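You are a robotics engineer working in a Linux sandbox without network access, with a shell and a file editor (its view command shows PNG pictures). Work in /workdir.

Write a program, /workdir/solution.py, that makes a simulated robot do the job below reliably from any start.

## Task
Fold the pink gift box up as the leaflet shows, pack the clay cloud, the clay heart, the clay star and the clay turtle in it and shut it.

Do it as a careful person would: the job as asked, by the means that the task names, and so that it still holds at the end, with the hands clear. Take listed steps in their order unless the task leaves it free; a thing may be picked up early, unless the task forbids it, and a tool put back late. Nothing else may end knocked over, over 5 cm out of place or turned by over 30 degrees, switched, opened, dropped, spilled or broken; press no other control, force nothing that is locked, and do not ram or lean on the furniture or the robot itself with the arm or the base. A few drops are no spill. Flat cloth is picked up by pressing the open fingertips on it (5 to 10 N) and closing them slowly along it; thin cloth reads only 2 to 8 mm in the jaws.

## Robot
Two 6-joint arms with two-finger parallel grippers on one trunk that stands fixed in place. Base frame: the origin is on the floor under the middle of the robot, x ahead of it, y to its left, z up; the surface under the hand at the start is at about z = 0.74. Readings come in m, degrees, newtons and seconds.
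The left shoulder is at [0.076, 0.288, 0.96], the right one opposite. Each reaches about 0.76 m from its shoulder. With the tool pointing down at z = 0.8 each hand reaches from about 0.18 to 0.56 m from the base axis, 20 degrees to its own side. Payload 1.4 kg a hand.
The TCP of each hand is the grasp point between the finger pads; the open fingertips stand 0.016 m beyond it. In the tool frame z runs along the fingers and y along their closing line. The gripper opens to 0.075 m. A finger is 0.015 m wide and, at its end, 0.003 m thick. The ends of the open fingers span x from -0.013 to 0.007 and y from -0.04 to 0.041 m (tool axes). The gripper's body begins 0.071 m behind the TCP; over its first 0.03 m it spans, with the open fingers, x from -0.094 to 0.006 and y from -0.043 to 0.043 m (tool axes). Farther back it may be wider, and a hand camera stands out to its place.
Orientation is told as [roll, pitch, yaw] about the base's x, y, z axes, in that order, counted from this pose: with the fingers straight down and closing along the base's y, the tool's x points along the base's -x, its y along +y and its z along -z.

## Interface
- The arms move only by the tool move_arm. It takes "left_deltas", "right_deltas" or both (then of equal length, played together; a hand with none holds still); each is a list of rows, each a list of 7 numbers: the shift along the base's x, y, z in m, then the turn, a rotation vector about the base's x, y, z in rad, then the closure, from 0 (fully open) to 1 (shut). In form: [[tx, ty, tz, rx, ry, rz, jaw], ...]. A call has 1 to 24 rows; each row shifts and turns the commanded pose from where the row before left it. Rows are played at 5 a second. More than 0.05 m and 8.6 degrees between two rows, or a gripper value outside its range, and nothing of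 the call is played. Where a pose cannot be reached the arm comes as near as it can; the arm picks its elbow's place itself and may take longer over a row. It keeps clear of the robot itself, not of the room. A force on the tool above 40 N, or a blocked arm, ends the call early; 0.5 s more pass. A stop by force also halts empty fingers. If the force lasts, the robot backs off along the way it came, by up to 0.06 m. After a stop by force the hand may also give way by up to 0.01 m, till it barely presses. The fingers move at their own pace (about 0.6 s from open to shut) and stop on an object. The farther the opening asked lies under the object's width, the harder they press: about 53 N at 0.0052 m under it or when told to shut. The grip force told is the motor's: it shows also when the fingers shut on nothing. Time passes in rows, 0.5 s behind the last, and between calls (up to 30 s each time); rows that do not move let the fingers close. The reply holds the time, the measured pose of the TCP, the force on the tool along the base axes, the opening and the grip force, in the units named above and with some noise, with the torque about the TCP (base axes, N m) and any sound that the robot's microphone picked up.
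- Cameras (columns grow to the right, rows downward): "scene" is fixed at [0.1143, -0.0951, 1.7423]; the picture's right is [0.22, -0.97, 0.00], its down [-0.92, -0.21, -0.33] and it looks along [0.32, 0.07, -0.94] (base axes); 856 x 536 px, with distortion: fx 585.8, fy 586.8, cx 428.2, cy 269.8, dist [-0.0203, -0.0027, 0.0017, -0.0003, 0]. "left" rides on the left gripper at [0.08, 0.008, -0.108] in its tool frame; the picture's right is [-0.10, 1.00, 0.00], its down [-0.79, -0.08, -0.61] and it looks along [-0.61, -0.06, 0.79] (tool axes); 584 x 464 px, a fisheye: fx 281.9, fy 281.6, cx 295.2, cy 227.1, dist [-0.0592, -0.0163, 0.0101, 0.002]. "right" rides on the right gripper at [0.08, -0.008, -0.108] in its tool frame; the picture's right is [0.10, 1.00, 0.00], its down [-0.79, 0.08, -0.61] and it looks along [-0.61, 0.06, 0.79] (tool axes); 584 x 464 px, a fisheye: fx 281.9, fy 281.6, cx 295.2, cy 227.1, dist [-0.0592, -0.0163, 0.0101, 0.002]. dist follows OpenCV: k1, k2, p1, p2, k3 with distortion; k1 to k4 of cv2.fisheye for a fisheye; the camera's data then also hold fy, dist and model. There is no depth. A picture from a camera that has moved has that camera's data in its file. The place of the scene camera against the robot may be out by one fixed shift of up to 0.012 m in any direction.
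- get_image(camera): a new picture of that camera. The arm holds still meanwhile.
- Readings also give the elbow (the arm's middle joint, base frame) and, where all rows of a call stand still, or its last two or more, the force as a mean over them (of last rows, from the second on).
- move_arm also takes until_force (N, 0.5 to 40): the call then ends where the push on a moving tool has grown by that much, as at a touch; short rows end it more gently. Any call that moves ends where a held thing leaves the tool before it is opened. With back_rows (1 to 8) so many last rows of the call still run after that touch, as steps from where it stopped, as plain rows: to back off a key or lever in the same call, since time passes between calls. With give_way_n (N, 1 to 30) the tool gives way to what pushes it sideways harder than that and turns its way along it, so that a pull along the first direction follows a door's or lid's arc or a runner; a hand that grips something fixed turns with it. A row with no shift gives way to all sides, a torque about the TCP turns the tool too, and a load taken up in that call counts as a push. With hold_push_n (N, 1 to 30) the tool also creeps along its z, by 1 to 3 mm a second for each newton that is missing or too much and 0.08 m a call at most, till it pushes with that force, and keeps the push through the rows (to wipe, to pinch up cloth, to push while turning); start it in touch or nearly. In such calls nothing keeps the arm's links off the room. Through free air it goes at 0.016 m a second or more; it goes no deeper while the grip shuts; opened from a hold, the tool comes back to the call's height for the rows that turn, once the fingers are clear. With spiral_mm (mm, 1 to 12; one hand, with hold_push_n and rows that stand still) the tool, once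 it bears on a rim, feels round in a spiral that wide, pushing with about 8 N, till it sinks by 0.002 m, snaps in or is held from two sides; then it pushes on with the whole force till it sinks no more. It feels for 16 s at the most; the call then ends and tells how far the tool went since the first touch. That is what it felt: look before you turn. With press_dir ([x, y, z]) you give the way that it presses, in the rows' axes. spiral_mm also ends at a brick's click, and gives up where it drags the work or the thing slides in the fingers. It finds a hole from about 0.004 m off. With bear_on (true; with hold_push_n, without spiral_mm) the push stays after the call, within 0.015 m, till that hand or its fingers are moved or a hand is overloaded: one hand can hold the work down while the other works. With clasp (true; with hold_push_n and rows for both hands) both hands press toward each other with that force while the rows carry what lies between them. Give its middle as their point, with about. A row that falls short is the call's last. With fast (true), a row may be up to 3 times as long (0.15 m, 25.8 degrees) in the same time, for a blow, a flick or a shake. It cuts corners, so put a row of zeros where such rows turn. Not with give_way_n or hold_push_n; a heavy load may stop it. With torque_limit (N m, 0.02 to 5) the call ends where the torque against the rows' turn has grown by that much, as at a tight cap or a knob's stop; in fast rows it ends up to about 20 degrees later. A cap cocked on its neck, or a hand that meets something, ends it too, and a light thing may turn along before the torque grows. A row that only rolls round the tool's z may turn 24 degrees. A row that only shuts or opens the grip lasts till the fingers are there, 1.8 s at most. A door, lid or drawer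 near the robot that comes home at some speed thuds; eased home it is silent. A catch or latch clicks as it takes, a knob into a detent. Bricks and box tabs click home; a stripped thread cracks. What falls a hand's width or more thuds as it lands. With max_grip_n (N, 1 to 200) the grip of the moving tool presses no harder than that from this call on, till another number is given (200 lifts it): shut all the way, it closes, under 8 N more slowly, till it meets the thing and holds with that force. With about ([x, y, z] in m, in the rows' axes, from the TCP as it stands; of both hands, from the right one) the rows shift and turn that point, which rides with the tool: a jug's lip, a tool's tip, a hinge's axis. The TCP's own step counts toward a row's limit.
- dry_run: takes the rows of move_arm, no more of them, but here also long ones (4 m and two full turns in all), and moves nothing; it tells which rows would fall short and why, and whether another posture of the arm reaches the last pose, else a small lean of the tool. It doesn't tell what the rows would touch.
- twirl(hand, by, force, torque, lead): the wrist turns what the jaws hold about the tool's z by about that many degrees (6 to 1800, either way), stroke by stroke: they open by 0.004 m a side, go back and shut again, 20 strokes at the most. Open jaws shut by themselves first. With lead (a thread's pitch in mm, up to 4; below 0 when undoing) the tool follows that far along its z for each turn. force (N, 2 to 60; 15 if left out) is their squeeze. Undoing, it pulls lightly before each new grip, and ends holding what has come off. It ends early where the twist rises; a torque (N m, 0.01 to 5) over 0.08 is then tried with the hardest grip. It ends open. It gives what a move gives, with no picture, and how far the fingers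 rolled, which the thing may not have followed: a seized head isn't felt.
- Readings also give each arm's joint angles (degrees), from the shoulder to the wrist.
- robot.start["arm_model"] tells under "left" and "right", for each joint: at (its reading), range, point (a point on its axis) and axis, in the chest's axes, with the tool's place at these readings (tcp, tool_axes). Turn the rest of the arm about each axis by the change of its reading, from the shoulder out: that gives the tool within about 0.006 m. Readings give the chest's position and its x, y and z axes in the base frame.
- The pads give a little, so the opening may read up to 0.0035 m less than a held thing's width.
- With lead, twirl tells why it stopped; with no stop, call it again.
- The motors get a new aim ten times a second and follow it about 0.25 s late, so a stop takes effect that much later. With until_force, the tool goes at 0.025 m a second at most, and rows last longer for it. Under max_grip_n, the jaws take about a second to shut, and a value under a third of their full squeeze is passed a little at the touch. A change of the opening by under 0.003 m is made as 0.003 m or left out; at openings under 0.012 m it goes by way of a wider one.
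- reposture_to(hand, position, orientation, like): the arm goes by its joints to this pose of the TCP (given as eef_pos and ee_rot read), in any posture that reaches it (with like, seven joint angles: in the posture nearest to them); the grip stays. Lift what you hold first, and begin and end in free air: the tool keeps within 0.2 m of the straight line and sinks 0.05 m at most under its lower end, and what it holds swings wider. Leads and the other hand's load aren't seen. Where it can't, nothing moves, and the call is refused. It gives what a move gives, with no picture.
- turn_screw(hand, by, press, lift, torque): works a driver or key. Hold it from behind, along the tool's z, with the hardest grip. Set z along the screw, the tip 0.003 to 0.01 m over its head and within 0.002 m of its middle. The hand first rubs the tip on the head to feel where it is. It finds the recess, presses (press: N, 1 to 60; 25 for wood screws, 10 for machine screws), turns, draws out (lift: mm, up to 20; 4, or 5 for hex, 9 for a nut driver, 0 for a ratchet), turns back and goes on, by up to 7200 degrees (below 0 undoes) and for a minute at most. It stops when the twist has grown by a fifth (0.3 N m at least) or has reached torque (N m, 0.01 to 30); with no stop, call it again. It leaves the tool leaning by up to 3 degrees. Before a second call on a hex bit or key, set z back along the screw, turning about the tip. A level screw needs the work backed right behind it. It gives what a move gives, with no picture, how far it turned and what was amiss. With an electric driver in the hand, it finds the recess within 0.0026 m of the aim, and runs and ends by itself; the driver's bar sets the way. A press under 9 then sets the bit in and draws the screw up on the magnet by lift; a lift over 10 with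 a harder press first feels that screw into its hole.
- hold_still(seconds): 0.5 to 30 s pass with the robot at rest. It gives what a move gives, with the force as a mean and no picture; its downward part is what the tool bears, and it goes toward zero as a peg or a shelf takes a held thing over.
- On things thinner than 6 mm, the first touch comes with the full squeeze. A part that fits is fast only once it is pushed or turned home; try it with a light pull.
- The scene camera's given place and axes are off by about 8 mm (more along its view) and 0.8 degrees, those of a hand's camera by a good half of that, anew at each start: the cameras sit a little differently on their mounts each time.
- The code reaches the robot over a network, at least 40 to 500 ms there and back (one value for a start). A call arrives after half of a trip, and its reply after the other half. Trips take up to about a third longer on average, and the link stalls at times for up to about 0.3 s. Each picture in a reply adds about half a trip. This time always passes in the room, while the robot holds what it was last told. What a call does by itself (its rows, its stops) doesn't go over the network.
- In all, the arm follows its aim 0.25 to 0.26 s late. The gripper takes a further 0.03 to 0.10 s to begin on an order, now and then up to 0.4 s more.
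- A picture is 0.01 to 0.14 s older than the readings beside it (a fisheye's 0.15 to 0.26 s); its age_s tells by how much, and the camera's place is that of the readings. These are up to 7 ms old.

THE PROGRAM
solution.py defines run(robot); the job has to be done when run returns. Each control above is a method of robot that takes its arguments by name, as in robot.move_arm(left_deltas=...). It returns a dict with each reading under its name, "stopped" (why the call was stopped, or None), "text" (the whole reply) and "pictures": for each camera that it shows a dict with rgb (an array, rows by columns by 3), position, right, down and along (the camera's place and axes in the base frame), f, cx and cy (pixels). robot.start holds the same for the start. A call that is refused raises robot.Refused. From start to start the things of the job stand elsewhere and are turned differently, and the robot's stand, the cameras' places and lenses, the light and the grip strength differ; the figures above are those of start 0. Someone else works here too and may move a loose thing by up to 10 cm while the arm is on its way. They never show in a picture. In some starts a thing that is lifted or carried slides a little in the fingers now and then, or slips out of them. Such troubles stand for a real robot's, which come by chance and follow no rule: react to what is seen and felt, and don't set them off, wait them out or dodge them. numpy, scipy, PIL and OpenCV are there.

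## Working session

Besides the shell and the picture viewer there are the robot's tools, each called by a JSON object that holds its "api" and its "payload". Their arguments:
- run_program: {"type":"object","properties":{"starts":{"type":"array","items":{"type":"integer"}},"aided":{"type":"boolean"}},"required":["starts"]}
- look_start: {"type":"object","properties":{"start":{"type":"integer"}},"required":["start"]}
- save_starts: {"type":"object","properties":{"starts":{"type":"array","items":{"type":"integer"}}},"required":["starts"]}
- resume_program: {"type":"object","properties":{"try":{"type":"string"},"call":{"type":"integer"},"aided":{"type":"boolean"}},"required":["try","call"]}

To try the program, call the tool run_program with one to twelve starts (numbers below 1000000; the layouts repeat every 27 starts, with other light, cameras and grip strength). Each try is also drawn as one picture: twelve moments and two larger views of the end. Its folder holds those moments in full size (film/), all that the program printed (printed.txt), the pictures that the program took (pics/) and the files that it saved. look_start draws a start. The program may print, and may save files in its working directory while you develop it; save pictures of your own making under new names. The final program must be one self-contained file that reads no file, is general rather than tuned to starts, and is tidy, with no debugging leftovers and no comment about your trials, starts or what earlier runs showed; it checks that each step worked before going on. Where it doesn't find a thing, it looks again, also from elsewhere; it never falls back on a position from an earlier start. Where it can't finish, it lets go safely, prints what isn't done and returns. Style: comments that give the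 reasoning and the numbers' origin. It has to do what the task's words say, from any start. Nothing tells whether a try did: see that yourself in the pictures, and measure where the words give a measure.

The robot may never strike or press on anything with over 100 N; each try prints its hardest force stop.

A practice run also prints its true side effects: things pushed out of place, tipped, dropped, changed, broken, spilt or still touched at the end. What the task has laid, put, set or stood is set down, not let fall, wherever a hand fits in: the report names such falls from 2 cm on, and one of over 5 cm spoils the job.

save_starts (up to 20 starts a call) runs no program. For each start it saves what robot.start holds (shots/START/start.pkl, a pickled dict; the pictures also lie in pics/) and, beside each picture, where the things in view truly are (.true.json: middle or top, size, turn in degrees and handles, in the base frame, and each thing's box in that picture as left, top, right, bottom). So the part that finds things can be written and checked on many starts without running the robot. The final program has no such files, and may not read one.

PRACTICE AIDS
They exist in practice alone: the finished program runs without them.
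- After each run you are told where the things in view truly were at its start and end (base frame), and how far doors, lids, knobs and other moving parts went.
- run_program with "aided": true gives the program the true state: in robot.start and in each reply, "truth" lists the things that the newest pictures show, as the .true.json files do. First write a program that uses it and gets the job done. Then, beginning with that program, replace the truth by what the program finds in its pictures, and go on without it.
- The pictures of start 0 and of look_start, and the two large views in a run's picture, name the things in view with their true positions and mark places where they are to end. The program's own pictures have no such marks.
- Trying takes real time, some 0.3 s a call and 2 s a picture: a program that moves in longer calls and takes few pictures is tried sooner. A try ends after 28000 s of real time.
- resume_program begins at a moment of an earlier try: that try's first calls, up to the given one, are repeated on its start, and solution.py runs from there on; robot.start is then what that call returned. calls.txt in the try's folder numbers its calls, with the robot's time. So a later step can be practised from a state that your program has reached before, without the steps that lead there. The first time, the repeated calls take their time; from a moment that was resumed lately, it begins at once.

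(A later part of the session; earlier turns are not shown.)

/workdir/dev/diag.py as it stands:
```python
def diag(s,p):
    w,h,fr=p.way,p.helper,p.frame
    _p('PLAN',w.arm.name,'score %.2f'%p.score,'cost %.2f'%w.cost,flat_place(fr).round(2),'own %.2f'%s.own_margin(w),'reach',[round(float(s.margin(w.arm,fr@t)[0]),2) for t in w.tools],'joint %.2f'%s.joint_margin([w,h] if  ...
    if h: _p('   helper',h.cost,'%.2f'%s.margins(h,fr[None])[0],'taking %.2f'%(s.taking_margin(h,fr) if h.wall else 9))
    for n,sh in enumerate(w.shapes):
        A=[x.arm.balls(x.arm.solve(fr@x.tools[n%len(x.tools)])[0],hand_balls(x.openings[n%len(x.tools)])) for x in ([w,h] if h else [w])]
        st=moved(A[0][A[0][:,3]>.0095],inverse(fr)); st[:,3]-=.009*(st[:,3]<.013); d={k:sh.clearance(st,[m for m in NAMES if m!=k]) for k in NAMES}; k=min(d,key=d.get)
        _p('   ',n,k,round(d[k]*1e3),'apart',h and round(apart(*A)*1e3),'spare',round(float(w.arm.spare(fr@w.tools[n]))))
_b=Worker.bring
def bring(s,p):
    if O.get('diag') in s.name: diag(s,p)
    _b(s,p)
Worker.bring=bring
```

```bash
cd /workdir; ls; ls dev src; wc -l src/*; cat dev/kin.py; cat dev/kin.sh
```

```text
MUJOCO_LOG.TXT
__pycache__
dev
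old
pics
runs
shots
solution.py
src
start0
dev:
build.sh
c1.pkl
c1.py
c2.py
c3.py
calib.pkl
calib.py
calib2.py
diag.py
dry.py
e1.py
e10.py
e11.py
e12.py
e13.py
e14.py
e15.py
e2.py
e3.py
e4.py
e5.py
e6.py
e7.py
e8.py
e9.py
ed.py
f.sh
kin.py
kin.sh
lg.sh
lib.py
mk.sh
old_a_base.py
p1.py
p2.py
q2.py
q3.py
q5.py
rect.py
rl.py
sheet.py
stiff.py
t1.py
t10.py
t11.py
t12.py
t13.py
t14.py
t15.py
t16.py
t17.py
t18.py
t19.py
t2.py
t20.py
t3.py
t4.py
t5.py
t6.py
t7.py
t8.py
t9.py
tj.py
tj.sh
tw.py
twin.py
two.sh
u1.py
u2.py
u3.py
u4.py
u5.py
u6.py
u7.py
u8.py
u9.sh
v1.py
v2.py
v3.py
v4.py
v5.py
x_lab.py
x_log.py
x_ops.py
x_simple.py
x_truth.py

src:
a_base.py
b_card.py
c_arm.py
d_sight.py
e_work.py
f_steps.py
g_job.py
   183 src/a_base.py
   149 src/b_card.py
   306 src/c_arm.py
   462 src/d_sight.py
   428 src/e_work.py
   497 src/f_steps.py
   335 src/g_job.py
  2360 total
"""planner-only run: every move succeeds. kin.py LAYOUT... [stop=word] [v=1]"""
import os; os.environ['OMP_NUM_THREADS']='1'
exec(open('/workdir/dev/rl.py').read()); import json,traceback
exec(open('/workdir/dev/x_truth.py').read().split('\n')[5])
O=dict(a.split('=') for a in sys.argv[1:] if '=' in a); NS=[int(a) for a in sys.argv[1:] if '=' not in a]
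def play(s,rows,options):
    s.rows+=len(next(iter(rows.values())))+4
    for a in rows:
        a.joints=a.goal.copy(); a.reading=a.chain.forward(a.joints)[0]
        a.opening=a.wanted_opening or (.035 if 0<len(s.taken)<4 else .0087 if 'front' in [f.name for f in traceback.extract_stack()] else .0023)
    s.heard+='click'
Rig.play=play
def wait(s,t): s.rows+=t*5
Rig.wait=wait
def look(s,arm,strict=True,**k): s.rows+=8; return list(s.figures)
Sight.look=look; Worker.robot_allows=lambda *a: True
def survey(s):
    T={t['name']:t for f in glob.glob(f'/workdir/shots/{N%27}/pics/*.true.json') for t in json.load(open(f))['things']}; b=T['pink gift box']
    rng=np.random.default_rng(N); j=(N>=27)*1.
    s.state[PLACE]=np.array([*b['centre'][:2],np.radians((b['yaw']+270)%360-180)])+j*rng.normal(size=3)*[.01,.01,.03]; s.card=s.card_of(s.state)
    for a in s.arms: a.offsets=j*rng.normal(size=6)*np.radians([1.5,.8,.8,3,2,3])
    for k in FIGURES:
        t=T['clay '+k]; g=np.stack(np.meshgrid(np.linspace(-1,1,21),np.linspace(-1,1,21),0),-1).reshape(-1,3); g=g[norm(g)<=1]*[.026 if k=='cloud' else .019,.017,0]
        s.figures[k]=Figure(np.array([*t['centre'][:2],.75]),g@about(UP,t['yaw']).T,.002)
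    a,b=np.array(LEAF[N%27]).reshape(2,2); d=unit(b-a); A=np.array([[d[1],-d[0]],d]); s.leaflet=A,np.array([A@a-.025,A@b+[.15,.015]])
    s.bounds(np.array([[*a,0],[*b,0]]))
Job.survey=survey
_choose=Worker.choose
def choose(s,*a,**k):
    p=_choose(s,*a,**k); s.last=p; return p
Worker.choose=choose
_drag=Packer.drag
def drag(s,n):
    a,t,p=s.plan_drag(n); pl=s.figures[n].place; OUT.append('<%s r%.2f l%.0f ro%.0f b%.0f>'%(n[0],norm((pl-a.chain.foot)[:2]),np.degrees(np.arccos(-t[2,2])),np.degrees(np.arcsin(t[2,1])),-1e3*(apply(t,TIP+[.006,0,0])-pl)@unit(p))); _drag(s,n)
Packer.drag=drag
_next=Job.next_step
def next_step(s):
    st=_next(s)
    if s.name: OUT.append(s.name+(':%.2f'%s.last.score if s.last else '')+('@%.2f,%.2f,%.0f'%tuple(flat_place(s.card.frame)) if O.get('v') and s.last else ''))
    s.last=None; s.name=st and ''.join(w[:2] for w in st[0].split() if w not in('the',))
    return None if st and O.get('stop','#') in st[0] else st
Job.next_step=next_step
def print_(*a): OUT.append('[%s]'%' '.join(map(str,a)).split(': ')[-1])
_wd=Job.withdraw
def withdraw(s):
    if O.get('why'):
        tb=sys.exc_info()[2]; fr=[f for f,_ in traceback.walk_tb(tb)]; _p(sys.exc_info()[1],[(f.f_code.co_name,f.f_lineno) for f in fr[1:]]); globals()['FR']={f.f_code.co_name:f.f_locals for f in fr}; exec(open(O['why']).read(),globals()); sys.exit()
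    _wd(s)
Job.withdraw=withdraw
Job.look_round=lambda s: s.park(*s.arms)
_p=print
if 'diag' in O: exec(open('/workdir/dev/diag.py').read())
for N in NS:
    OUT=[]; t=time.time(); print=print_
    S=Job(types.SimpleNamespace(start=start('x_start%d'%N),Refused=KeyError)); S.rows=0; S.name=None
    if 'job' in O: r,n=O['job'].split(':'); R=S.robot; S=job(r,int(n)); S.robot=R; S.rows=0; S.name=None; S.fickle=0; OUT.append(''); exec(O.get('do','pass'))
    try: left=S.work()
    except Exception: left=traceback.format_exc()[-600:]
    print=_p; print(N,'LEFT '+left if left else 'ok','%.0fs robot %.0fs'%(time.time()-t,S.rows/5),' '.join(OUT[1:]),flush=True)
#!/bin/sh
cd /workdir; S="$1"; shift; for n in $S; do echo $n; done | xargs -P 2 -I{} sh -c "timeout 400 python3 dev/kin.py {} $* 2>&1 | tail -12"
```

```bash
cd /workdir; cat src/g_job.py
```

```text
# ---------------------------------------------------------------------------
# The figures, and the job as a whole
# ---------------------------------------------------------------------------
FIGURES = ("cloud", "heart", "star", "turtle")
YAWS = np.arange(0, 360, 15)
LOAD = [(0, 0, 0.004, 0.015)]  # a figure between the fingers, as a ball
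LEANS = (0, 8, 16)  # a dome squirts out of jaws that lean more
FIGURE_GRIP = 12
WALLS = np.array([0.07, 0.072])  # half the room inside the box


def grasps(places, yaws, lean):
    """Poses that have the middle of the pads at a figure's flanks, and the fingers' lowest corner on the table."""
    sin, cos = sincos(yaws)
    behind = np.interp(lean, [0, 54], [0.011, -0.002]) * np.column_stack([cos, sin, 0 * sin])
    return upright((places - behind) * [1, 1, 0] + TABLE * UP, yaws, lean) @ shift([-0.006, 0, 0])


def raised(tool, height):
    """A hand that leans far is near the end of its reach, so it also draws back as it rises."""
    level = tool[..., :3, 2] * [1, 1, 0]
    return shift(height * (UP - level * np.interp(norm(level), [0.45, 0.7], [0, 0.7])[..., None])) @ tool


def over(tool):
    """The camera is to see the figure from above, also when the hand leans."""
    return raised(tool, np.interp(tool[2, 2], [-1, -0.6], [0.05, 0.095]))


class Packer(Folder):
    def best_pose(self, arm, name, tools, opening, costs):
        """Of these poses at the table, the best one, and its score."""
        margins = np.min([self.margin(arm, raised(tools, height)) for height in (0.01, 0.07)]
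                         + [(arm.spare(tools) + 2) / 15], 0)
        hand, figures, best = hand_balls(opening), self.figure_balls(name), (-np.inf, None)
        other = self.other(arm)
        parked = other.balls(other.solve(parking(other))[0])
        for index in np.argsort(np.where(margins > 0, costs - margins, np.inf))[:200]:
            if margins[index] <= 0 or margins[index] - costs[index] <= best[0]:
                break
            balls = arm.balls(arm.solve(tools[index])[0], hand)
            margin = min(margins[index], apart(balls, figures) / 0.008 + 0.5, apart(balls, parked) / 0.04 - 1.5,
                         (self.from_room(balls[:, :3]) - balls[:, 3]).min() / 0.02,
                         self.card.clearance(balls[balls[:, 2] - balls[:, 3] > TABLE + 0.012]) / 0.009)
            if margin > 0 and margin - costs[index] > best[0]:
                best = margin - costs[index], tools[index]
        return best

    def plan_drag(self, name):
        """A hand, its pose with the fingertips on the figure's far flank, and the way to pull."""
        place, others = self.figures[name].place, self.figure_balls(name)
        arm = min(self.arms, key=lambda arm: norm((place - arm.chain.foot)[:2]))
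        out = np.degrees(np.arctan2(*(place - arm.chain.foot)[1::-1]))
        pulls = []
        for angle, length in itertools.product(range(-60, 61, 10), np.arange(0.04, 0.3, 0.02)):
            end = place - length * about(UP, out + angle) @ AHEAD
            path = np.column_stack([np.linspace(place, end, 12)[1:], np.full(11, Figure.radius)])
            if self.right_end < end[1] < self.wall - 0.04 and end[0] > 0.24:
                crowded = max(0, -self.card.clearance(path)) + max(0, -apart(path, others)) \
                    + 0.2 * max(0, 0.02 - apart(path[-1:], others))
                pulls.append((6 * max(0.44, norm((end - arm.chain.foot)[:2])) + abs(angle) / 250 + length + 90 * crowded
                              + self.fickle * self.chance.random(), angle, length))
        _, angle, length = min(pulls, default=(0, 0, 0.04))
        # At the very end of reach the camera would touch the table first, unless the hand rolls.
        leans, rolls, shares, beyond = np.array(list(itertools.product(
            range(12, 66, 4), (0, -25, 25, -50, 50), (0, 0.5, 1), (0.022, 0.014, 0.008, 0.003, -0.002)))).T
        pull, headings = -length * about(UP, out + angle) @ AHEAD, out + shares * angle
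        tips = place - beyond[:, None] * unit(pull)
        tools = upright(tips, headings + rolls, leans, headings + 180) @ shift([-0.006, 0, 0])
        costs = 40 * (0.022 - beyond) + np.abs(rolls) / 200 + leans / 150 + (1 - shares) * abs(angle) / 200
        costs += 9 * (self.margin(arm, shift(pull) @ raised(tools, 0.01)) < 0.1)
        tool = self.best_pose(arm, name, tools, 0.014, costs)[1]
        if tool is None:
            raise Trouble(f"no way to reach the {name}")
        return arm, tool, pull

    def look_at(self, name, plan, opening):
        """Goes over the figure as plan(arms) tells, looks, and follows it if it is elsewhere; gives the last plan."""
        arm, tool, more = plan(self.arms)
        self.park(self.other(arm))
        for number in range(4):
            before = self.figures[name].place
            self.travel(arm, over(tool), opening)
            self.figures[name].spread = 0.05
            if name not in self.look(arm, strict=False):
                raise Trouble(f"the {name} is not where it was seen")
            if number and norm(self.figures[name].place - before) < 0.012:
                return arm, shift(self.figures[name].place - before) @ tool, more
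            arm, tool, more = plan([arm])
            if norm(gap(over(tool), arm.tool) * [1, 1, 1, 0.03, 0.03, 0.03]) < 0.03:
                return arm, tool, more
        raise Trouble(f"the {name} does not stay where it was seen")

    def drag(self, name):
        """Rakes a figure nearer. Two fingertips a little apart keep it between them; a rolled hand uses them shut."""
        arm, tool, pull = self.look_at(name, lambda arms: self.plan_drag(name), 0.045)
        self.move({arm: Aim(raised(tool, 0.028), opening=0.014 * (abs(tool[2, 1]) < 0.1))}, rest=1)
        self.settle(arm, 0.002)
        self.loosely(arm, [Aim(shift(0.015 * UP) @ tool), Aim(tool, -2.5 * UP)], step=0.006, rest=2)
        pulling = 1.5 * unit(pull) - 2.5 * UP
        self.loosely(arm, [Aim(tool, pulling), Aim(shift(pull) @ tool, pulling)], step=0.008)
        self.figures[name].place[:2] += pull[:2]
        self.figures[name].spread = 0.05
        end = shift(pull) @ tool
        self.loosely(arm, [Aim(shift(0.03 * UP) @ end), Aim(over(end), opening=0.045)])
        self.believe(self.card, 0.005)
        self.look(arm, strict=False)

    def plan_grasp(self, name, arm, lean):
        figure = self.figures[name]
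        turns = np.abs((YAWS - np.degrees(np.arctan2(*-arm.tool[1::-1, 0])) + 180) % 360 - 180) / 900
        costs = [figure.awkwardness(yaw) for yaw in YAWS] + turns + self.fickle * self.chance.random(len(YAWS))
        return self.best_pose(arm, name, grasps(figure.place, YAWS, lean), 0.07, costs)

    def plan_carry(self, name, spots, costs, arms):
        """A hand, a grasp, and where it sets the figure down; it leans alike both times, so the figure lands flat."""
        places, yaws, plans = np.repeat(spots, len(YAWS[::2]), 0), np.tile(YAWS[::2], len(spots)), []
        for arm, lean in itertools.product(arms, LEANS):
            first, grasp = self.plan_grasp(name, arm, lean)
            if grasp is not None:
                second, down = self.best_pose(arm, name, grasps(places, yaws, lean), 0.048,
                                              np.repeat(costs, len(YAWS[::2])))
                if down is not None:
                    plans.append((first + second - lean / 50, arm, grasp, down))
        if not plans:
            raise Trouble(f"no way to carry the {name}")
        return max(plans, key=lambda plan: plan[0])[1:]

    def carry(self, name, targets):
        """Takes a figure to the best of the spots that targets() gives with their costs."""
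        for _ in range(5):
            if max(self.plan_grasp(name, arm, lean)[0] - lean / 50 for arm in self.arms for lean in LEANS) > -0.15:
                break
            self.drag(name)
        arm, grasp, down = self.look_at(name, lambda arms: self.plan_carry(name, *targets(), arms), 0.07)
        self.move({arm: Aim(raised(grasp, 0.022))}, rest=1)
        self.settle(arm, 0.002)
        self.touch_down(arm, grasp)
        self.taken.add(name)
        try:
            self.jaws(arm, 0, max_grip_n=FIGURE_GRIP)
            self.wait(0.7)
            self.check_figure(arm, name)
            self.move({arm: Aim(raised(grasp, 0.03))})
            self.check_figure(arm, name)
            inside = self.in_box(down[:3, 3])
            self.travel(arm, raised(down, 0.07 if inside else 0.03), load=LOAD)
            self.check_figure(arm, name)
            self.settle(arm, 0.003)
            self.touch_down(arm, shift(CARD * inside * UP) @ down)
            self.jaws(arm, min(OPEN, arm.opening + 0.014))
        finally:
            self.taken.discard(name)
            self.figures[name].place[:2], self.figures[name].spread = apply(arm.tool, TIP)[:2], 0.05
        self.move({arm: [Aim(raised(down, 0.025)), Aim(over(down))]})
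        self.look(arm, strict=False)

    def touch_down(self, arm, tool):
        """The figures are domes, and are held only at their very foot; so the fingertips stay pressed on the table."""
        self.loosely(arm, [Aim(raised(tool, 0.008)), Aim(tool), Aim(tool, -4 * UP)], step=0.004, rest=1)

    @staticmethod
    def check_figure(arm, name):
        if not 0.012 < arm.opening < 0.06:
            raise Trouble(f"the {name} is not in the {arm.name} hand")

    def in_box(self, place):
        return self.locked and (np.abs(apply(inverse(self.card.frame), place)[:2]) < WALLS).all()

    def put_aside(self, name):
        """The card needs the whole middle of the table. A hand takes the figure as far to the left as it can."""
        def targets():
            spots = np.array(list(itertools.product(np.arange(0.24, 0.5, 0.025), np.arange(
                self.left_end, self.figures[name].place[1] + 0.03, -0.025), [TABLE + FIGURE_HEIGHT / 2]))).reshape(-1, 3)
            others = cdist(spots, self.figure_balls(name)[:, :3]).min(1, initial=1)
            card = np.array([self.card.clearance(np.array([[*spot, 0]])) for spot in spots])
            # Short of the left end, any place will do from which the left hand can take it on; also the box's floor.
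            on_floor = (np.abs(apply(inverse(self.card.frame), spots)[:, :2]) < 0.05).all(1)
            spots = spots[(others > 0.062) & ((card > 0.04) | on_floor) & (self.from_room(spots) > 0.055)]
            if not len(spots):
                raise Trouble(f"no free place for the {name}")
            onward = 4 * np.maximum(0, norm((spots - self.left.chain.foot)[:, :2]) - 0.42)
            there = spots[:, 1] > self.aside + 0.02
            return spots, np.where(there, 3 * (self.left_end - spots[:, 1]), 0.65 + onward) + spots[:, 0]

        self.carry(name, targets)

    def pack(self, name):
        shape = self.shape()
        corners = np.array([(x, y, FIGURE_HEIGHT / 2) for x in (-0.028, 0.03) for y in (-0.031, 0.031)])
        if not any(self.in_box(figure.place) for figure in self.figures.values()):
            arm = self.arms[int(self.figures[name].place[1] < 0)]
            ways = [Way(arm, upright(np.array([[0, -0.03, 0.01], [0, 0.03, 0.01], [0, 0, 0.09]]), yaw, lean), [shape] * 3,
                        0.045, ["floor"]) for yaw in range(0, 360, 30) for lean in (0, 12)]
            self.bring(self.choose(ways, slides=self.any_slides()))
        self.let_go()

        def targets():
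            spots = np.array([corner + [x, y, 0] for corner in corners for x in (-0.007, 0, 0.007) for y in (-0.007, 0, 0.007)])
            spots = apply(self.card.frame, spots)
            others = cdist(spots, self.figure_balls(name)[:, :3]).min(1, initial=1)
            # The corners far from the hand are filled first, and well out, so that room is left for the rest.
            costs = 2 * (spots - self.card.frame[:3, 3]) @ unit(self.figures[name].place - self.card.frame[:3, 3]) \
                - 12 * norm((spots - self.card.frame[:3, 3])[:, :2]) + 40 * np.maximum(0, 0.055 - others)
            return spots[others > 0.04], costs[others > 0.04]

        self.carry(name, targets)


class Job(Packer):
    def __init__(self, robot):
        super().__init__(robot)
        self.left_end = self.right_end = None  # between these the table is known to bear a figure
        self.aside = None  # beyond this y a figure is out of the card's way

    def views(self, arm):
        """Poses from which a hand sees the table from several sides, and then whatever stands at its back."""
        s = arm.side
        return [upright([0.4, 0.12 * s, 0.93], 0, 20), upright([0.38, 0.13 * s, 0.85], -65 * s, 20),
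                upright([0.4, 0.08 * s, 0.86], 0, 35, 90 * s), upright([0.4, 0.05 * s, 0.86], -20 * s, 0),
                upright([0.42, 0.08 * s, 0.98], 12 * s, 52), upright([0.42, 0.3 * s, 0.98], -8 * s, 52)]

    def survey(self):
        """Finds blank, figures and leaflet. The blank's known cut also shows how the arms' readings err."""
        self.park(*self.arms)
        pictures = [self.picture(None)]
        for arm in self.arms:
            for tool in self.views(arm):
                self.travel(arm, tool, OPEN)
                pictures.append(self.picture(arm))
            self.park(arm)
            self.mount_camera(arm, [picture for picture in pictures if picture.arm is arm])
        self.find_blank(pictures[:2] + pictures[7:] + pictures[2:7])
        for picture in pictures:
            self.spot_figures(picture)
        self.bounds(self.find_leaflet(pictures))

    def bounds(self, printed):
        """Room and table go at least as far to the left as the things on it, and the leaflet's print."""
        seen = [figure.place[1] + 0.06 for figure in self.figures.values()]
        room = max(*seen, *printed[:, 1], self.card.rims()[:, 1].max() + 0.03)
        self.wall, self.left_end = max(self.wall, room), min(0.41, room - 0.06)
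        self.aside = min(0.27, self.left_end - 0.09)
        self.right_end = min(min(seen) - 0.065, self.card.rims()[:, 1].min() - 0.025)

    def withdraw(self):
        """Takes the load off both hands, lowers the card or a figure to what is under it, and lets everything go."""
        holder, self.holder = self.holder, None
        for arm in sorted(self.arms, key=lambda arm: bool(holder) and arm is holder.arm):
            with contextlib.suppress(Trouble):
                self.move({arm: Aim(arm.tool, opening=arm.wanted_opening)})
                if holder and arm is holder.arm:
                    self.move({arm: Aim(self.card.frames[holder.wall] @ holder.grip)})
                elif arm.wanted_opening == 0 and arm.opening > 0.016:
                    self.move({arm: Aim(shift((TABLE - apply(arm.tool, TIP)[2]) * UP) @ arm.tool)}, until_force=8)
            with contextlib.suppress(Trouble):
                if apply(arm.tool, TIP)[2] < TABLE + 0.07 or self.card and self.card.clearance(arm.balls()) < 0.012:
                    self.open_and_leave(arm)
                arm.rebase()

    def next_step(self):
        """What the card and the figures call for next, in the leaflet's order: its name, the deed, and its creases."""
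        if self.card is None:
            return "finding the things", self.survey, []
        angles = self.card.angles
        if not self.taken and len(self.figures) < len(FIGURES):
            return "finding the figures", self.look_round, []
        if max(angles.values()) < 10:
            for name in sorted(self.figures, key=lambda name: -self.figures[name].place[1]):
                if self.figures[name].place[1] < self.aside:
                    return f"putting the {name} aside", lambda: self.put_aside(name), []
        if not self.locked:
            low, high = sorted(SIDES, key=angles.get)
            if angles[high] < 45:
                return "raising the first side", self.first_side, SIDES
            if angles[low] < 68:
                name = low if angles[high] >= 68 else high
                return f"raising the {name}", lambda: self.side(name), SIDES
            ears = [name for name in FOLDS if name.endswith("ear") and angles[name] < (77 if "back" in name else 66)]
            if ears:
                return f"folding {len(ears)} ears", lambda: self.ears(ears), ears
            if angles["front"] < 20:
                return "raising the front", self.raise_front, ["front"]
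            return "rolling the front over", self.front, ["front", "rim", "inner"]
        if not self.taken:
            if angles["back"] < 20 and max(angles[name] for name in WINGS) < 45:
                return "raising the back", self.back, ["back"]
            for name in WINGS:
                if angles[name] < (86 if angles["flap"] < 45 else 75):
                    return f"bending the {name}", lambda: self.wing(name), [name, "back", "lid"]
            if angles["flap"] < 60:
                return "bending the flap", self.flap, ["flap", "back", "lid"]
            for name in sorted(self.figures, key=lambda name: self.figures[name].place[1]):
                if not self.in_box(self.figures[name].place):
                    return f"packing the {name}", lambda: self.pack(name), []
            self.taken = set(FIGURES)
        if angles["back"] + angles["lid"] < 158:
            return "shutting the lid", self.shut, ["back", "lid", "flap"]
        if angles["back"] + angles["lid"] < 175:
            return "pressing the lid home", self.press_lid, ["back", "lid"]
        return None

    def work(self):
        """Does the job; gives the step that could not be done, if any."""
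        tries, failures = collections.Counter(), collections.Counter()
        while step := self.next_step():
            name, deed, creases = step
            if tries[name] >= 10 or failures[name] >= 7:
                return name
            self.fickle = 0.12 * min(failures[name], 4)
            tries[name] += 1
            try:
                deed()
            except Trouble as trouble:
                failures[name] += 1
                print(f"Trouble in {name}: {trouble}")
                self.withdraw()
                if self.card:
                    self.believe(self.card, 0.02, creases, 30)
                    if self.locked:
                        self.believe(self.card.bent(TRAY), loose=TRAY, doubt=3)
                    with contextlib.suppress(Trouble):
                        self.look_round()
        return None


def run(robot):
    job = Job(robot)
    undone = job.work()
    job.withdraw()
    with contextlib.suppress(Trouble):
        job.park(*job.arms)
    print(f"Not done: {undone}, and what follows it." if undone else "The box is folded, packed and shut.")
```

```bash
cd /workdir; cat src/e_work.py
```

```text
# ---------------------------------------------------------------------------
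# Choosing how and where to do a piece of work, and bringing the card there
# ---------------------------------------------------------------------------
HOVER = 0.045  # a hand comes in from this far behind its grip
SIDES = ("left side", "right side")
WINGS = ("left wing", "right wing")
AROUND = 0.045  # opening of jaws that go round a panel


def places_around(frame):
    """A grid of places (x, y, heading) where both hands reach the box's floor, and the index of this frame in it."""
    axes = []
    for here, low, high in zip(frame[:2, 3], (0.29, -0.17), (0.55, 0.13)):
        axes.append(here + 0.02 * np.arange(min(0, np.ceil((low - here) / 0.02)), max(0, (high - here) // 0.02) + 1))
    axes.append(flat_place(frame)[2] + np.arange(-150, 151, 10))
    index = tuple(np.abs(axis - here).argmin() for axis, here in zip(axes, flat_place(frame)))
    return np.stack(np.meshgrid(*axes, indexing="ij"), -1), index


def flood(free, start):
    """How many steps lead from the start to each free node of a grid."""
    steps = np.full(free.shape, np.inf)
    steps[start] = 0
    while True:
        farther = np.where(free, np.minimum(steps, ndimage.minimum_filter(steps, 3, mode="nearest") + 1), steps)
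        if (farther == steps).all():
            return steps
        steps = farther


def pinch(name, along, out, slant, flip):
    """A grip on a panel, in the axes of the flat blank, so far along its crease and out from it.

    The hand comes from the panel's free end, slanted toward the crease's y; flip tells on which side its camera is.
    """
    sin, cos = sincos(slant)
    x, z = flip * np.array([-sin, cos, 0]), -np.array([cos, sin, 0])
    return PANELS[name].axes @ pose(np.column_stack([x, np.cross(z, x), z]), [out, along, 0]) @ shift(-TIP)


def upright(tip, yaw, lean=0.0, toward=None):
    """Fingers down at a point; they lean to the camera's side, or toward a given heading."""
    toward = yaw + 180 if toward is None else toward
    tilt = about(UP, toward) @ about(LEFT, lean) @ about(UP, yaw - toward)
    return pose(tilt @ TOOL_DOWN, tip) @ shift(-TIP)


def parking(arm):
    """Out of the card's and the other hand's way."""
    return upright([0.25, 0.32 * arm.side, 0.95], 10 * arm.side, 5)


class Way:
    """One way for one hand to take part in a piece of work: its poses, in the axes of the card's place."""

    def __init__(self, arm, tools, shapes, opening=0.003, touches=(), cost=0.0, **details):
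        self.arm, self.shapes, self.touches, self.cost = arm, shapes, touches, cost
        self.tools = np.broadcast_to(tools, (len(shapes), 4, 4))
        self.openings = np.broadcast_to(opening, len(shapes))
        self.wall = None
        self.loads = []  # aims with the forces that the hand will use, where these are large
        self.__dict__.update(details)


Plan = collections.namedtuple("Plan", "score way helper frame node slides")


class Worker(Sight):
    """Margins are shares of what is ample: 1 is all that one could wish, 0 is touch or the end of reach."""

    def __init__(self, robot):
        super().__init__(robot)
        self.chance = np.random.default_rng(0)
        self.fickle = 0.0  # how much chance there is in a choice; more after a failure

    @property
    def locked(self):
        """Whether the inner wall's tabs have gone into the floor."""
        return "click" in self.heard

    def figure_balls(self, but=None):
        return np.array([(*figure.place, figure.radius) for name, figure in self.figures.items()
                         if name != but and name not in self.taken]).reshape(-1, 4)

    def margin(self, arm, tools):
        """Of reach, and of room toward stand, leaflet, wall and table."""
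        margin = np.atleast_1d(arm.spare(tools) / 15)
        good = margin > 0
        places, radii = apply(np.reshape(tools, margin.shape + (4, 4))[good], BULK[:, :3]), BULK[:, 3]
        margin[good] = np.min([margin[good], (from_stand(places) - radii).min(-1) / 0.025,
                               (self.from_room(places) - radii).min(-1) / 0.04,
                               (places[..., 2] - radii - TABLE)[:, :-1].min(-1) / 0.015], 0)
        return np.minimum(margin, 1)

    def card_margin(self, shapes, frames):
        """How clear the card, in these shapes, is of leaflet, figures and stand in each of these places."""
        rims = np.vstack([shape.rims() for shape in shapes])
        outline = rims[cv2.convexHull(rims[:, :2].astype("float32"), returnPoints=False)[:, 0]]
        outline = np.linspace(outline, np.roll(outline, 1, 0), 4, endpoint=False).reshape(-1, 3)
        points = apply(frames, outline)
        margin = np.minimum(self.from_room(points).min(-1), points[..., 0].min(-1) - 0.1) / 0.02
        if rims[:, 2].max() > 0.12:
            margin = np.minimum(margin, apply(frames, rims[rims[:, 2] > 0.12])[..., 0].min(-1) / 0.02 - STAND[0] / 0.02)
        for *place, radius in self.figure_balls():
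            local = apply(inverse(frames), np.array(place))
            margin = np.minimum(margin, (cdist(local[:, :2], rims[:, :2]).min(1) - radius) / 0.02)
        return np.minimum(margin, 1)

    def own_margin(self, way):
        """Of the hand toward the card. Fingertips have to come near it, so they count as thinner."""
        margin = 1.0
        for tool, shape, opening in zip(way.tools, way.shapes, way.openings):
            hand = hand_balls(opening)
            hand[:, 3] -= np.interp(hand[:, 2], [-0.045, -0.015], [0, 0.009])
            margin = min(margin, shape.clearance(moved(hand, tool), way.touches) / 0.012)
        return margin

    def margins(self, way, frames):
        margin = np.full(len(frames), self.own_margin(way))
        for tool in np.unique(way.tools, axis=0):
            good = margin > 0
            if good.any():
                margin[good] = np.minimum(margin[good], self.margin(way.arm, frames[good] @ tool))
        return margin

    def joint_margin(self, ways, shapes, frame):
        """Of whole arms toward each other, the card and the figures."""
        margin = 1
        for number, shape in enumerate(shapes):
            # A way with one pose keeps it; one with fewer poses than there are shapes has left by then.
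            arms = [way.arm.balls(way.arm.solve(frame @ way.tools[number % len(way.tools)])[0],
                                  hand_balls(way.openings[number % len(way.tools)]))
                    for way in ways if not 1 < len(way.tools) <= number]
            for balls in arms:
                # Fingers are meant to come near the card; their roots may lie against it.
                stout = moved(balls[balls[:, 3] > 0.0095], inverse(frame))
                stout[:, 3] -= 0.009 * (stout[:, 3] < 0.013)
                margin = min(margin, shape.clearance(stout) / 0.012, apart(balls, self.figure_balls()) / 0.01,
                             (self.from_room(balls[:, :3]) - balls[:, 3]).min() / 0.02)
            if len(arms) == 2:
                margin = min(margin, (apart(*arms) - 0.01) / 0.04)
        for way, aim in [(way, aim.within(frame)) for way in ways for aim in way.loads if margin > 0]:
            # An arm counts as blocked when it is 0.115 m from the pose asked for, as it may be under a load.
            yielded = gap(aim.tool, way.arm.chain.forward(way.arm.bearing(aim) + way.arm.offsets)[0])
            margin = min(margin, (0.11 - norm(yielded[:3])) / 0.03)
        if all(way.loads for way in ways) and margin > 0:
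            # The robot keeps the poses that are asked for apart, and under a load these lie far beyond the true ones.
            for aims in itertools.product(ways[0].loads, ways[1].loads[:1]):
                arms = [way.arm.balls(way.arm.bearing(aim.within(frame)) + way.arm.offsets, hand_balls(way.openings[0]))
                        for way, aim in zip(ways, aims)]
                margin = min(margin, apart(*arms) / 0.08)
        return margin

    def robot_allows(self, ways, frame):
        """The robot keeps its arms farther apart than their shapes need, and goes by the poses asked for; ask it."""
        aims = [way.loads or [Aim(tool) for tool in way.tools] for way in ways]
        count = len(aims[0]) if ways[1].loads or len(aims[1]) == 1 else min(map(len, aims))
        rows = {}
        for way, some in zip(ways, aims):
            arm = way.arm
            tools = [arm.command] + [arm.chain.forward(arm.bearing(aim.within(frame)))[0]
                                     for aim in [Aim(way.tools[0])] + [some[n if len(some) >= count else 0] for n in range(count)]]
            rows[arm.name + "_deltas"] = [[*map(float, gap(a, b)), 0.5] for a, b in zip(tools, tools[1:])]
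        try:
            text = self.robot.dry_run(**rows)["text"]
        except self.robot.Refused:
            return True
        return "other arm" not in text or "(row 1:" in text

    def taking_margin(self, way, frame):
        """Of a hand that comes to a new grip on a wall, while the other is parked."""
        if way.cost == 0:
            return 1
        other, shapes = self.other(way.arm), way.shapes[:1] * 2
        taking = Way(way.arm, [way.tools[0], backed(way.tools[0], HOVER)], shapes, 0.036, way.touches)
        parked = Way(other, inverse(frame) @ parking(other), shapes, OPEN)
        return min(self.margins(taking, frame[None])[0], self.joint_margin([taking, parked], shapes, frame))

    def slides(self, grips):
        """For each of these grips that can be had now: in how many steps it slides the card to each place."""
        shape, (places, here) = self.shape(), places_around(self.card.frame)
        frames = place_at(*np.moveaxis(places, -1, 0))
        room = self.card_margin([shape], frames.reshape(-1, 4, 4)).reshape(places.shape[:3])
        roomy = room >= min(0.3, room[here] - 0.1)
        found = []
        for way in grips:
            if self.taking_margin(way, frames[here]) > 0.2:
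                reach = np.full(room.shape, -np.inf)
                reach[roomy] = self.margin(way.arm, frames[roomy] @ way.tools[0])
                found.append((way, flood(reach >= min(0.3, reach[here] - 0.1), here), reach))
        return found

    def choose(self, ways, helps=(), slides=()):
        """The best of these ways, the best help by the other hand, and the best place that the card can be slid to."""
        places, here = places_around(self.card.frame)
        steps = np.min([flood(np.zeros(places.shape[:3], bool), here)] + [slide[1] for slide in slides], 0)
        nodes = np.argwhere(steps < np.inf)
        frames = place_at(*places[tuple(nodes.T)].T)
        room = self.card_margin([s for way in ways[:1] + ways[-1:] for s in way.shapes], frames) if slides else np.ones(1)
        nodes, frames, room = nodes[room > 0], frames[room > 0], room[room > 0]
        # Sliding the card far costs time and is a risk; so is a new grip.
        away = norm(nodes - here)
        toll = 0.018 * away + 0.04 * (away > 0) + self.fickle * self.chance.random(len(nodes))

        def rated(candidates):
            found = [(way, np.minimum(room, self.margins(way, frames))) for way in candidates]
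            return [(way, margin, way.cost + self.fickle * self.chance.random())
                    for way, margin in found if margin.max(initial=0) > 0]

        options = []
        helpers = rated(helps) if helps else [(None, room, 0)]
        for (way, first, cost), (helper, second, more) in itertools.product(rated(ways), helpers):
            if helper is None or helper.arm is not way.arm:
                margin = np.minimum(first, second)
                best = np.argmax(np.where(margin > 0, margin - toll, -9))
                if margin[best] > 0:
                    options.append((margin[best], toll[best] + cost + more, way, helper, best))
        checked = []
        for margin, cost, way, helper, best in sorted(options, key=lambda option: option[1] - option[0])[:1200]:
            if sum(plan.score >= margin - cost for plan in checked) >= 12:
                break
            margin = min(margin, self.joint_margin([way, helper] if helper else [way], way.shapes, frames[best]))
            if margin > 0 and helper and helper.wall:
                margin = min(margin, 3 * self.taking_margin(helper, frames[best]))
            if margin > 0:
                checked.append(Plan(margin - cost, way, helper, frames[best], tuple(nodes[best]), slides))
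        for plan in sorted(checked, key=lambda plan: -plan.score)[:40]:
            if plan.helper is None or self.robot_allows([plan.way, plan.helper], plan.frame):
                return plan
        raise Trouble("no way to reach it")

    @staticmethod
    def best_of(planner, choices):
        plans = []
        for choice in choices:
            with contextlib.suppress(Trouble):
                plans.append(planner(choice))
        if not plans:
            raise Trouble("no way to reach it")
        return max(plans, key=lambda plan: plan.score)

    def shape(self):
        """The card as it is, in the axes of its place."""
        return Card(np.eye(4), self.card.angles)

    def wall_grips(self, walls, shapes=None, arms=None):
        """Ways to hold the card by a standing wall; the present one is the cheapest."""
        shapes = shapes or [self.shape()]
        grips = []
        for arm, wall, along, slant, flip in itertools.product(
                arms or self.arms, walls, (-0.025, 0.025), (-42, -28, -12, 12, 28, 42), (1, -1)):
            if flip * slant > -20:
                grips.append((arm, wall, pinch(wall, along, 0.026, slant, flip), 0.15))
        if self.holder and self.holder.wall in walls and self.holder.arm in (arms or self.arms):
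            grips.append((self.holder.arm, self.holder.wall, self.holder.grip, 0))
        return [Way(arm, [shape.frames[wall] @ grip for shape in shapes], shapes, 0.009 if wall == "front" else 0.003,
                    [wall] + ["rim", "inner", "left front ear", "right front ear"] * (wall == "front"),
                    cost, wall=wall, grip=grip) for arm, wall, grip, cost in grips]

    def any_slides(self):
        walls = ["front"] * self.locked + [name for name in SIDES if self.card.angles[name] > 45]
        if walls:
            return self.slides(self.wall_grips(walls))
        # Card clings to fingertips more than to the table, so the open jaws can slide and turn the flat blank.
        spots = [(x, y, CARD) for x, y in ((0, 0), (0, 0.04), (0, -0.04), (0.08, 0))]
        return self.slides([Way(arm, tool, [self.shape()], 0.07, NAMES, 0.15, loads=[Aim(tool, -10 * UP)])
                            for arm, spot, yaw, lean in itertools.product(self.arms, spots, range(0, 360, 45), (0, 20))
                            for tool in [upright(spot, yaw, lean)]])

    def travel(self, arm, tool, opening=None, load=(), card=None):
        """Through free air, by the joints, to a pose in the base frame; load is what the hand holds, as balls."""
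        end, spare = arm.solve(tool)
        if spare < 0:
            raise Trouble(f"the {arm.name} hand cannot reach that far")
        if opening is not None:
            arm.wanted_opening = opening
        hand = np.vstack([hand_balls(arm.wanted_opening), *load])
        other, figures, card = self.other(arm).balls(), self.figure_balls(), card or self.card

        def clearance(joints):
            balls = arm.balls(joints, hand)
            places, radii = balls[:, :3], balls[:, 3]
            stand = np.where(places[:, 2] - radii < 1.0, from_stand(places), 1)  # the upper arm rises from it
            fixed = np.min([places[:, 2] - TABLE, stand, self.from_room(places) - 0.005], 0) - radii
            return min(fixed.min(), apart(balls, figures),
                       apart(balls, other) - 0.03, card.clearance(balls) if card else 1)

        if clearance(end) < -0.025:
            raise Trouble(f"there is no room for the {arm.name} hand")
        path, arm.trim = [arm.goal + arm.offsets], np.zeros(6)
        for joints in route(arm, end, clearance)[1:]:
            count = 1 + int(np.abs((joints - path[-1]) / [0.08, 0.08, 0.09, 0.11, 0.11, 0.13]).max())
            path += list(np.linspace(path[-1], joints, count + 1)[1:])
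        self.move({arm: [Aim(tool) for tool in arm.chain.forward(np.array(path[1:]))[0]]}, step=0.045, rest=1)
        arm.rebase()

    def park(self, *arms):
        for arm in arms:
            if norm(gap(arm.aim.tool, parking(arm))[:3]) > 0.03:
                self.travel(arm, parking(arm))

    def look_round(self):
        """The card from the scene's camera and from both hands, and the figures anew."""
        self.park(*self.arms)
        for figure in self.figures.values():
            figure.spread = 0.05
        # The scene's camera is too far off to tell creases, but it shows where the hands are to look.
        pictures, before = [self.picture(None)], (self.state.copy(), self.covariance.copy())
        self.study(pictures, 0.24, 177)
        for arm in self.arms:
            for lean, yaw in ((25, -45), (10, -20), (20, 0)):
                place = np.clip(self.card.frame[:3, 3] + [-0.03, 0.09 * arm.side, 0.2], [0.3, -0.25, 0], [0.46, 0.2, 1])
                with contextlib.suppress(Trouble):
                    self.travel(arm, upright(place, yaw * arm.side, lean), OPEN)
                    pictures.insert(0, self.picture(arm))
                    break
            self.park(arm)
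        self.state, self.covariance = self.reset(PLACE, self.state[PLACE], [0.015, 0.015, 0.07], *before)
        found = self.study(pictures, 0.24, 177)
        for picture in pictures:
            self.spot_figures(picture)
        if not found:
            raise Trouble("the card is not to be made out")

    def on_card(self, aim):
        return (aim if isinstance(aim, Aim) else Aim(aim)).within(self.card.frame)

    def hover(self, arm, tool, opening):
        """Goes to a pose in the card's axes and looks; follows the card if it proves to be elsewhere."""
        for _ in range(3):
            self.travel(arm, self.card.frame @ tool, opening)
            self.look(arm)
            if norm(gap(arm.tool, self.card.frame @ tool)[:3]) < 0.02:
                return
        raise Trouble("the card is not where it was seen")

    def clamp(self, arm, aim=None):
        """Shuts the jaws on card. Empty they read 0, on one ply 2.3 mm."""
        arm.wanted_opening = 0
        self.move({arm: aim or arm.aim}, step=0.004, rest=4, max_grip_n=50)
        self.check_grip(arm)

    @staticmethod
    def check_grip(arm):
        if not 0.001 < arm.opening < 0.013:
            raise Trouble(f"the {arm.name} hand has no hold of the card")

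    def open_and_leave(self, arm):
        self.move({arm: Aim(arm.aim.tool, opening=arm.wanted_opening)})
        self.jaws(arm, np.clip(arm.opening + 0.014, 0.03, OPEN))
        tools = [backed(arm.aim.tool, distance) for distance in (0.015, 0.03, HOVER)]
        self.move({arm: [Aim(tool) for tool in tools if arm.spare(tool) > 0] or arm.aim}, step=0.015)

    def let_go(self):
        if self.holder:
            arm, self.holder = self.holder.arm, None
            self.open_and_leave(arm)
            self.believe(self.card)

    def take(self, way):
        if not (self.holder and self.holder.arm is way.arm and np.array_equal(self.holder.grip, way.grip)):
            self.let_go()
            self.park(self.other(way.arm))
            self.hover(way.arm, backed(self.shape().frames[way.wall] @ way.grip, HOVER), 0.036)
            self.move({way.arm: Aim(self.card.frames[way.wall] @ way.grip)})
            self.settle(way.arm, 0.003)
            self.clamp(way.arm)
            self.holder = way

    def bring(self, plan):
        """Slides the card to the plan's place, if it is not there; then the helper takes its wall."""
        places, here = places_around(self.card.frame)
        if plan.node != here:
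            def toll(slide):
                way, steps, reach = slide
                keeps = plan.helper and plan.helper.wall == way.wall and plan.helper.arm is way.arm \
                    and np.array_equal(plan.helper.grip, way.grip)
                return 0.02 * steps[plan.node] + way.cost - 0.15 * bool(keeps) - 0.5 * min(reach[here], reach[plan.node])

            way, steps, _ = min((slide for slide in plan.slides if slide[1][plan.node] < np.inf), key=toll)
            path = [plan.node]
            while steps[path[0]] > 0:
                # Back through the flood, as near to the straight line as it allows.
                count, node = steps[path[0]], np.array(path[0])
                before = [other for other in np.argwhere(steps == count - 1) if np.abs(other - node).max() == 1]
                path.insert(0, tuple(min(before, key=lambda other: norm(
                    other - here - (plan.node - np.array(here)) * (count - 1) / steps[plan.node]))))
            self.slide(way, [place_at(*places[node]) for node in path])
        if plan.helper and plan.helper.wall:
            self.take(plan.helper)

    def slide(self, way, frames):
        arm = way.arm
        if way.wall:
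            self.take(way)
        self.park(self.other(arm))
        if not way.wall:
            self.press(way)
        held = inverse(self.card.frame) @ arm.aim.tool
        # The table's friction is 0.4 of what presses the card on it.
        down = 0 if way.wall else norm(arm.force)
        force = down * (0.4 * unit(frames[-1][:3, 3] - frames[0][:3, 3] + 1e-9) - UP)
        self.move({arm: [Aim(frame @ held, force) for frame in frames]}, step=0.02 if way.wall else 0.01, rest=1)
        self.believe(self.card.at(frames[-1]), 0.008 if way.wall else 0.02)
        if way.wall:
            self.check_grip(arm)
        else:
            self.lift_off(arm)
            self.travel(arm, shift(0.08 * UP) @ arm.aim.tool)
            self.look(arm)

    def presses(self, spots, shapes, newtons, height=0.005):
        """Ways to hold the card down with shut fingertips."""
        flat = [name for name in NAMES if all(abs(shape.frames[name][2, 2]) > 0.99 for shape in shapes)]
        leans = [(0, 0)] + list(itertools.product((12, 24), range(0, 360, 45)))
        tools = [(upright([*spot, height], yaw, lean, toward), lean)
                 for spot, yaw, (lean, toward) in itertools.product(spots, range(0, 360, 45), leans)]
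        return [Way(arm, tool, shapes, 0, flat, lean / 300, loads=[Aim(tool, -newtons * UP)])
                for arm in self.arms for tool, lean in tools]

    def press(self, way):
        self.hover(way.arm, backed(way.tools[0], 0.025), way.openings[0])
        self.move({way.arm: [self.on_card(way.tools[0]), self.on_card(way.loads[-1])]}, step=0.007)

    def lift_off(self, arm):
        self.move({arm: [Aim(arm.aim.tool), Aim(backed(arm.aim.tool, 0.025))]})
```

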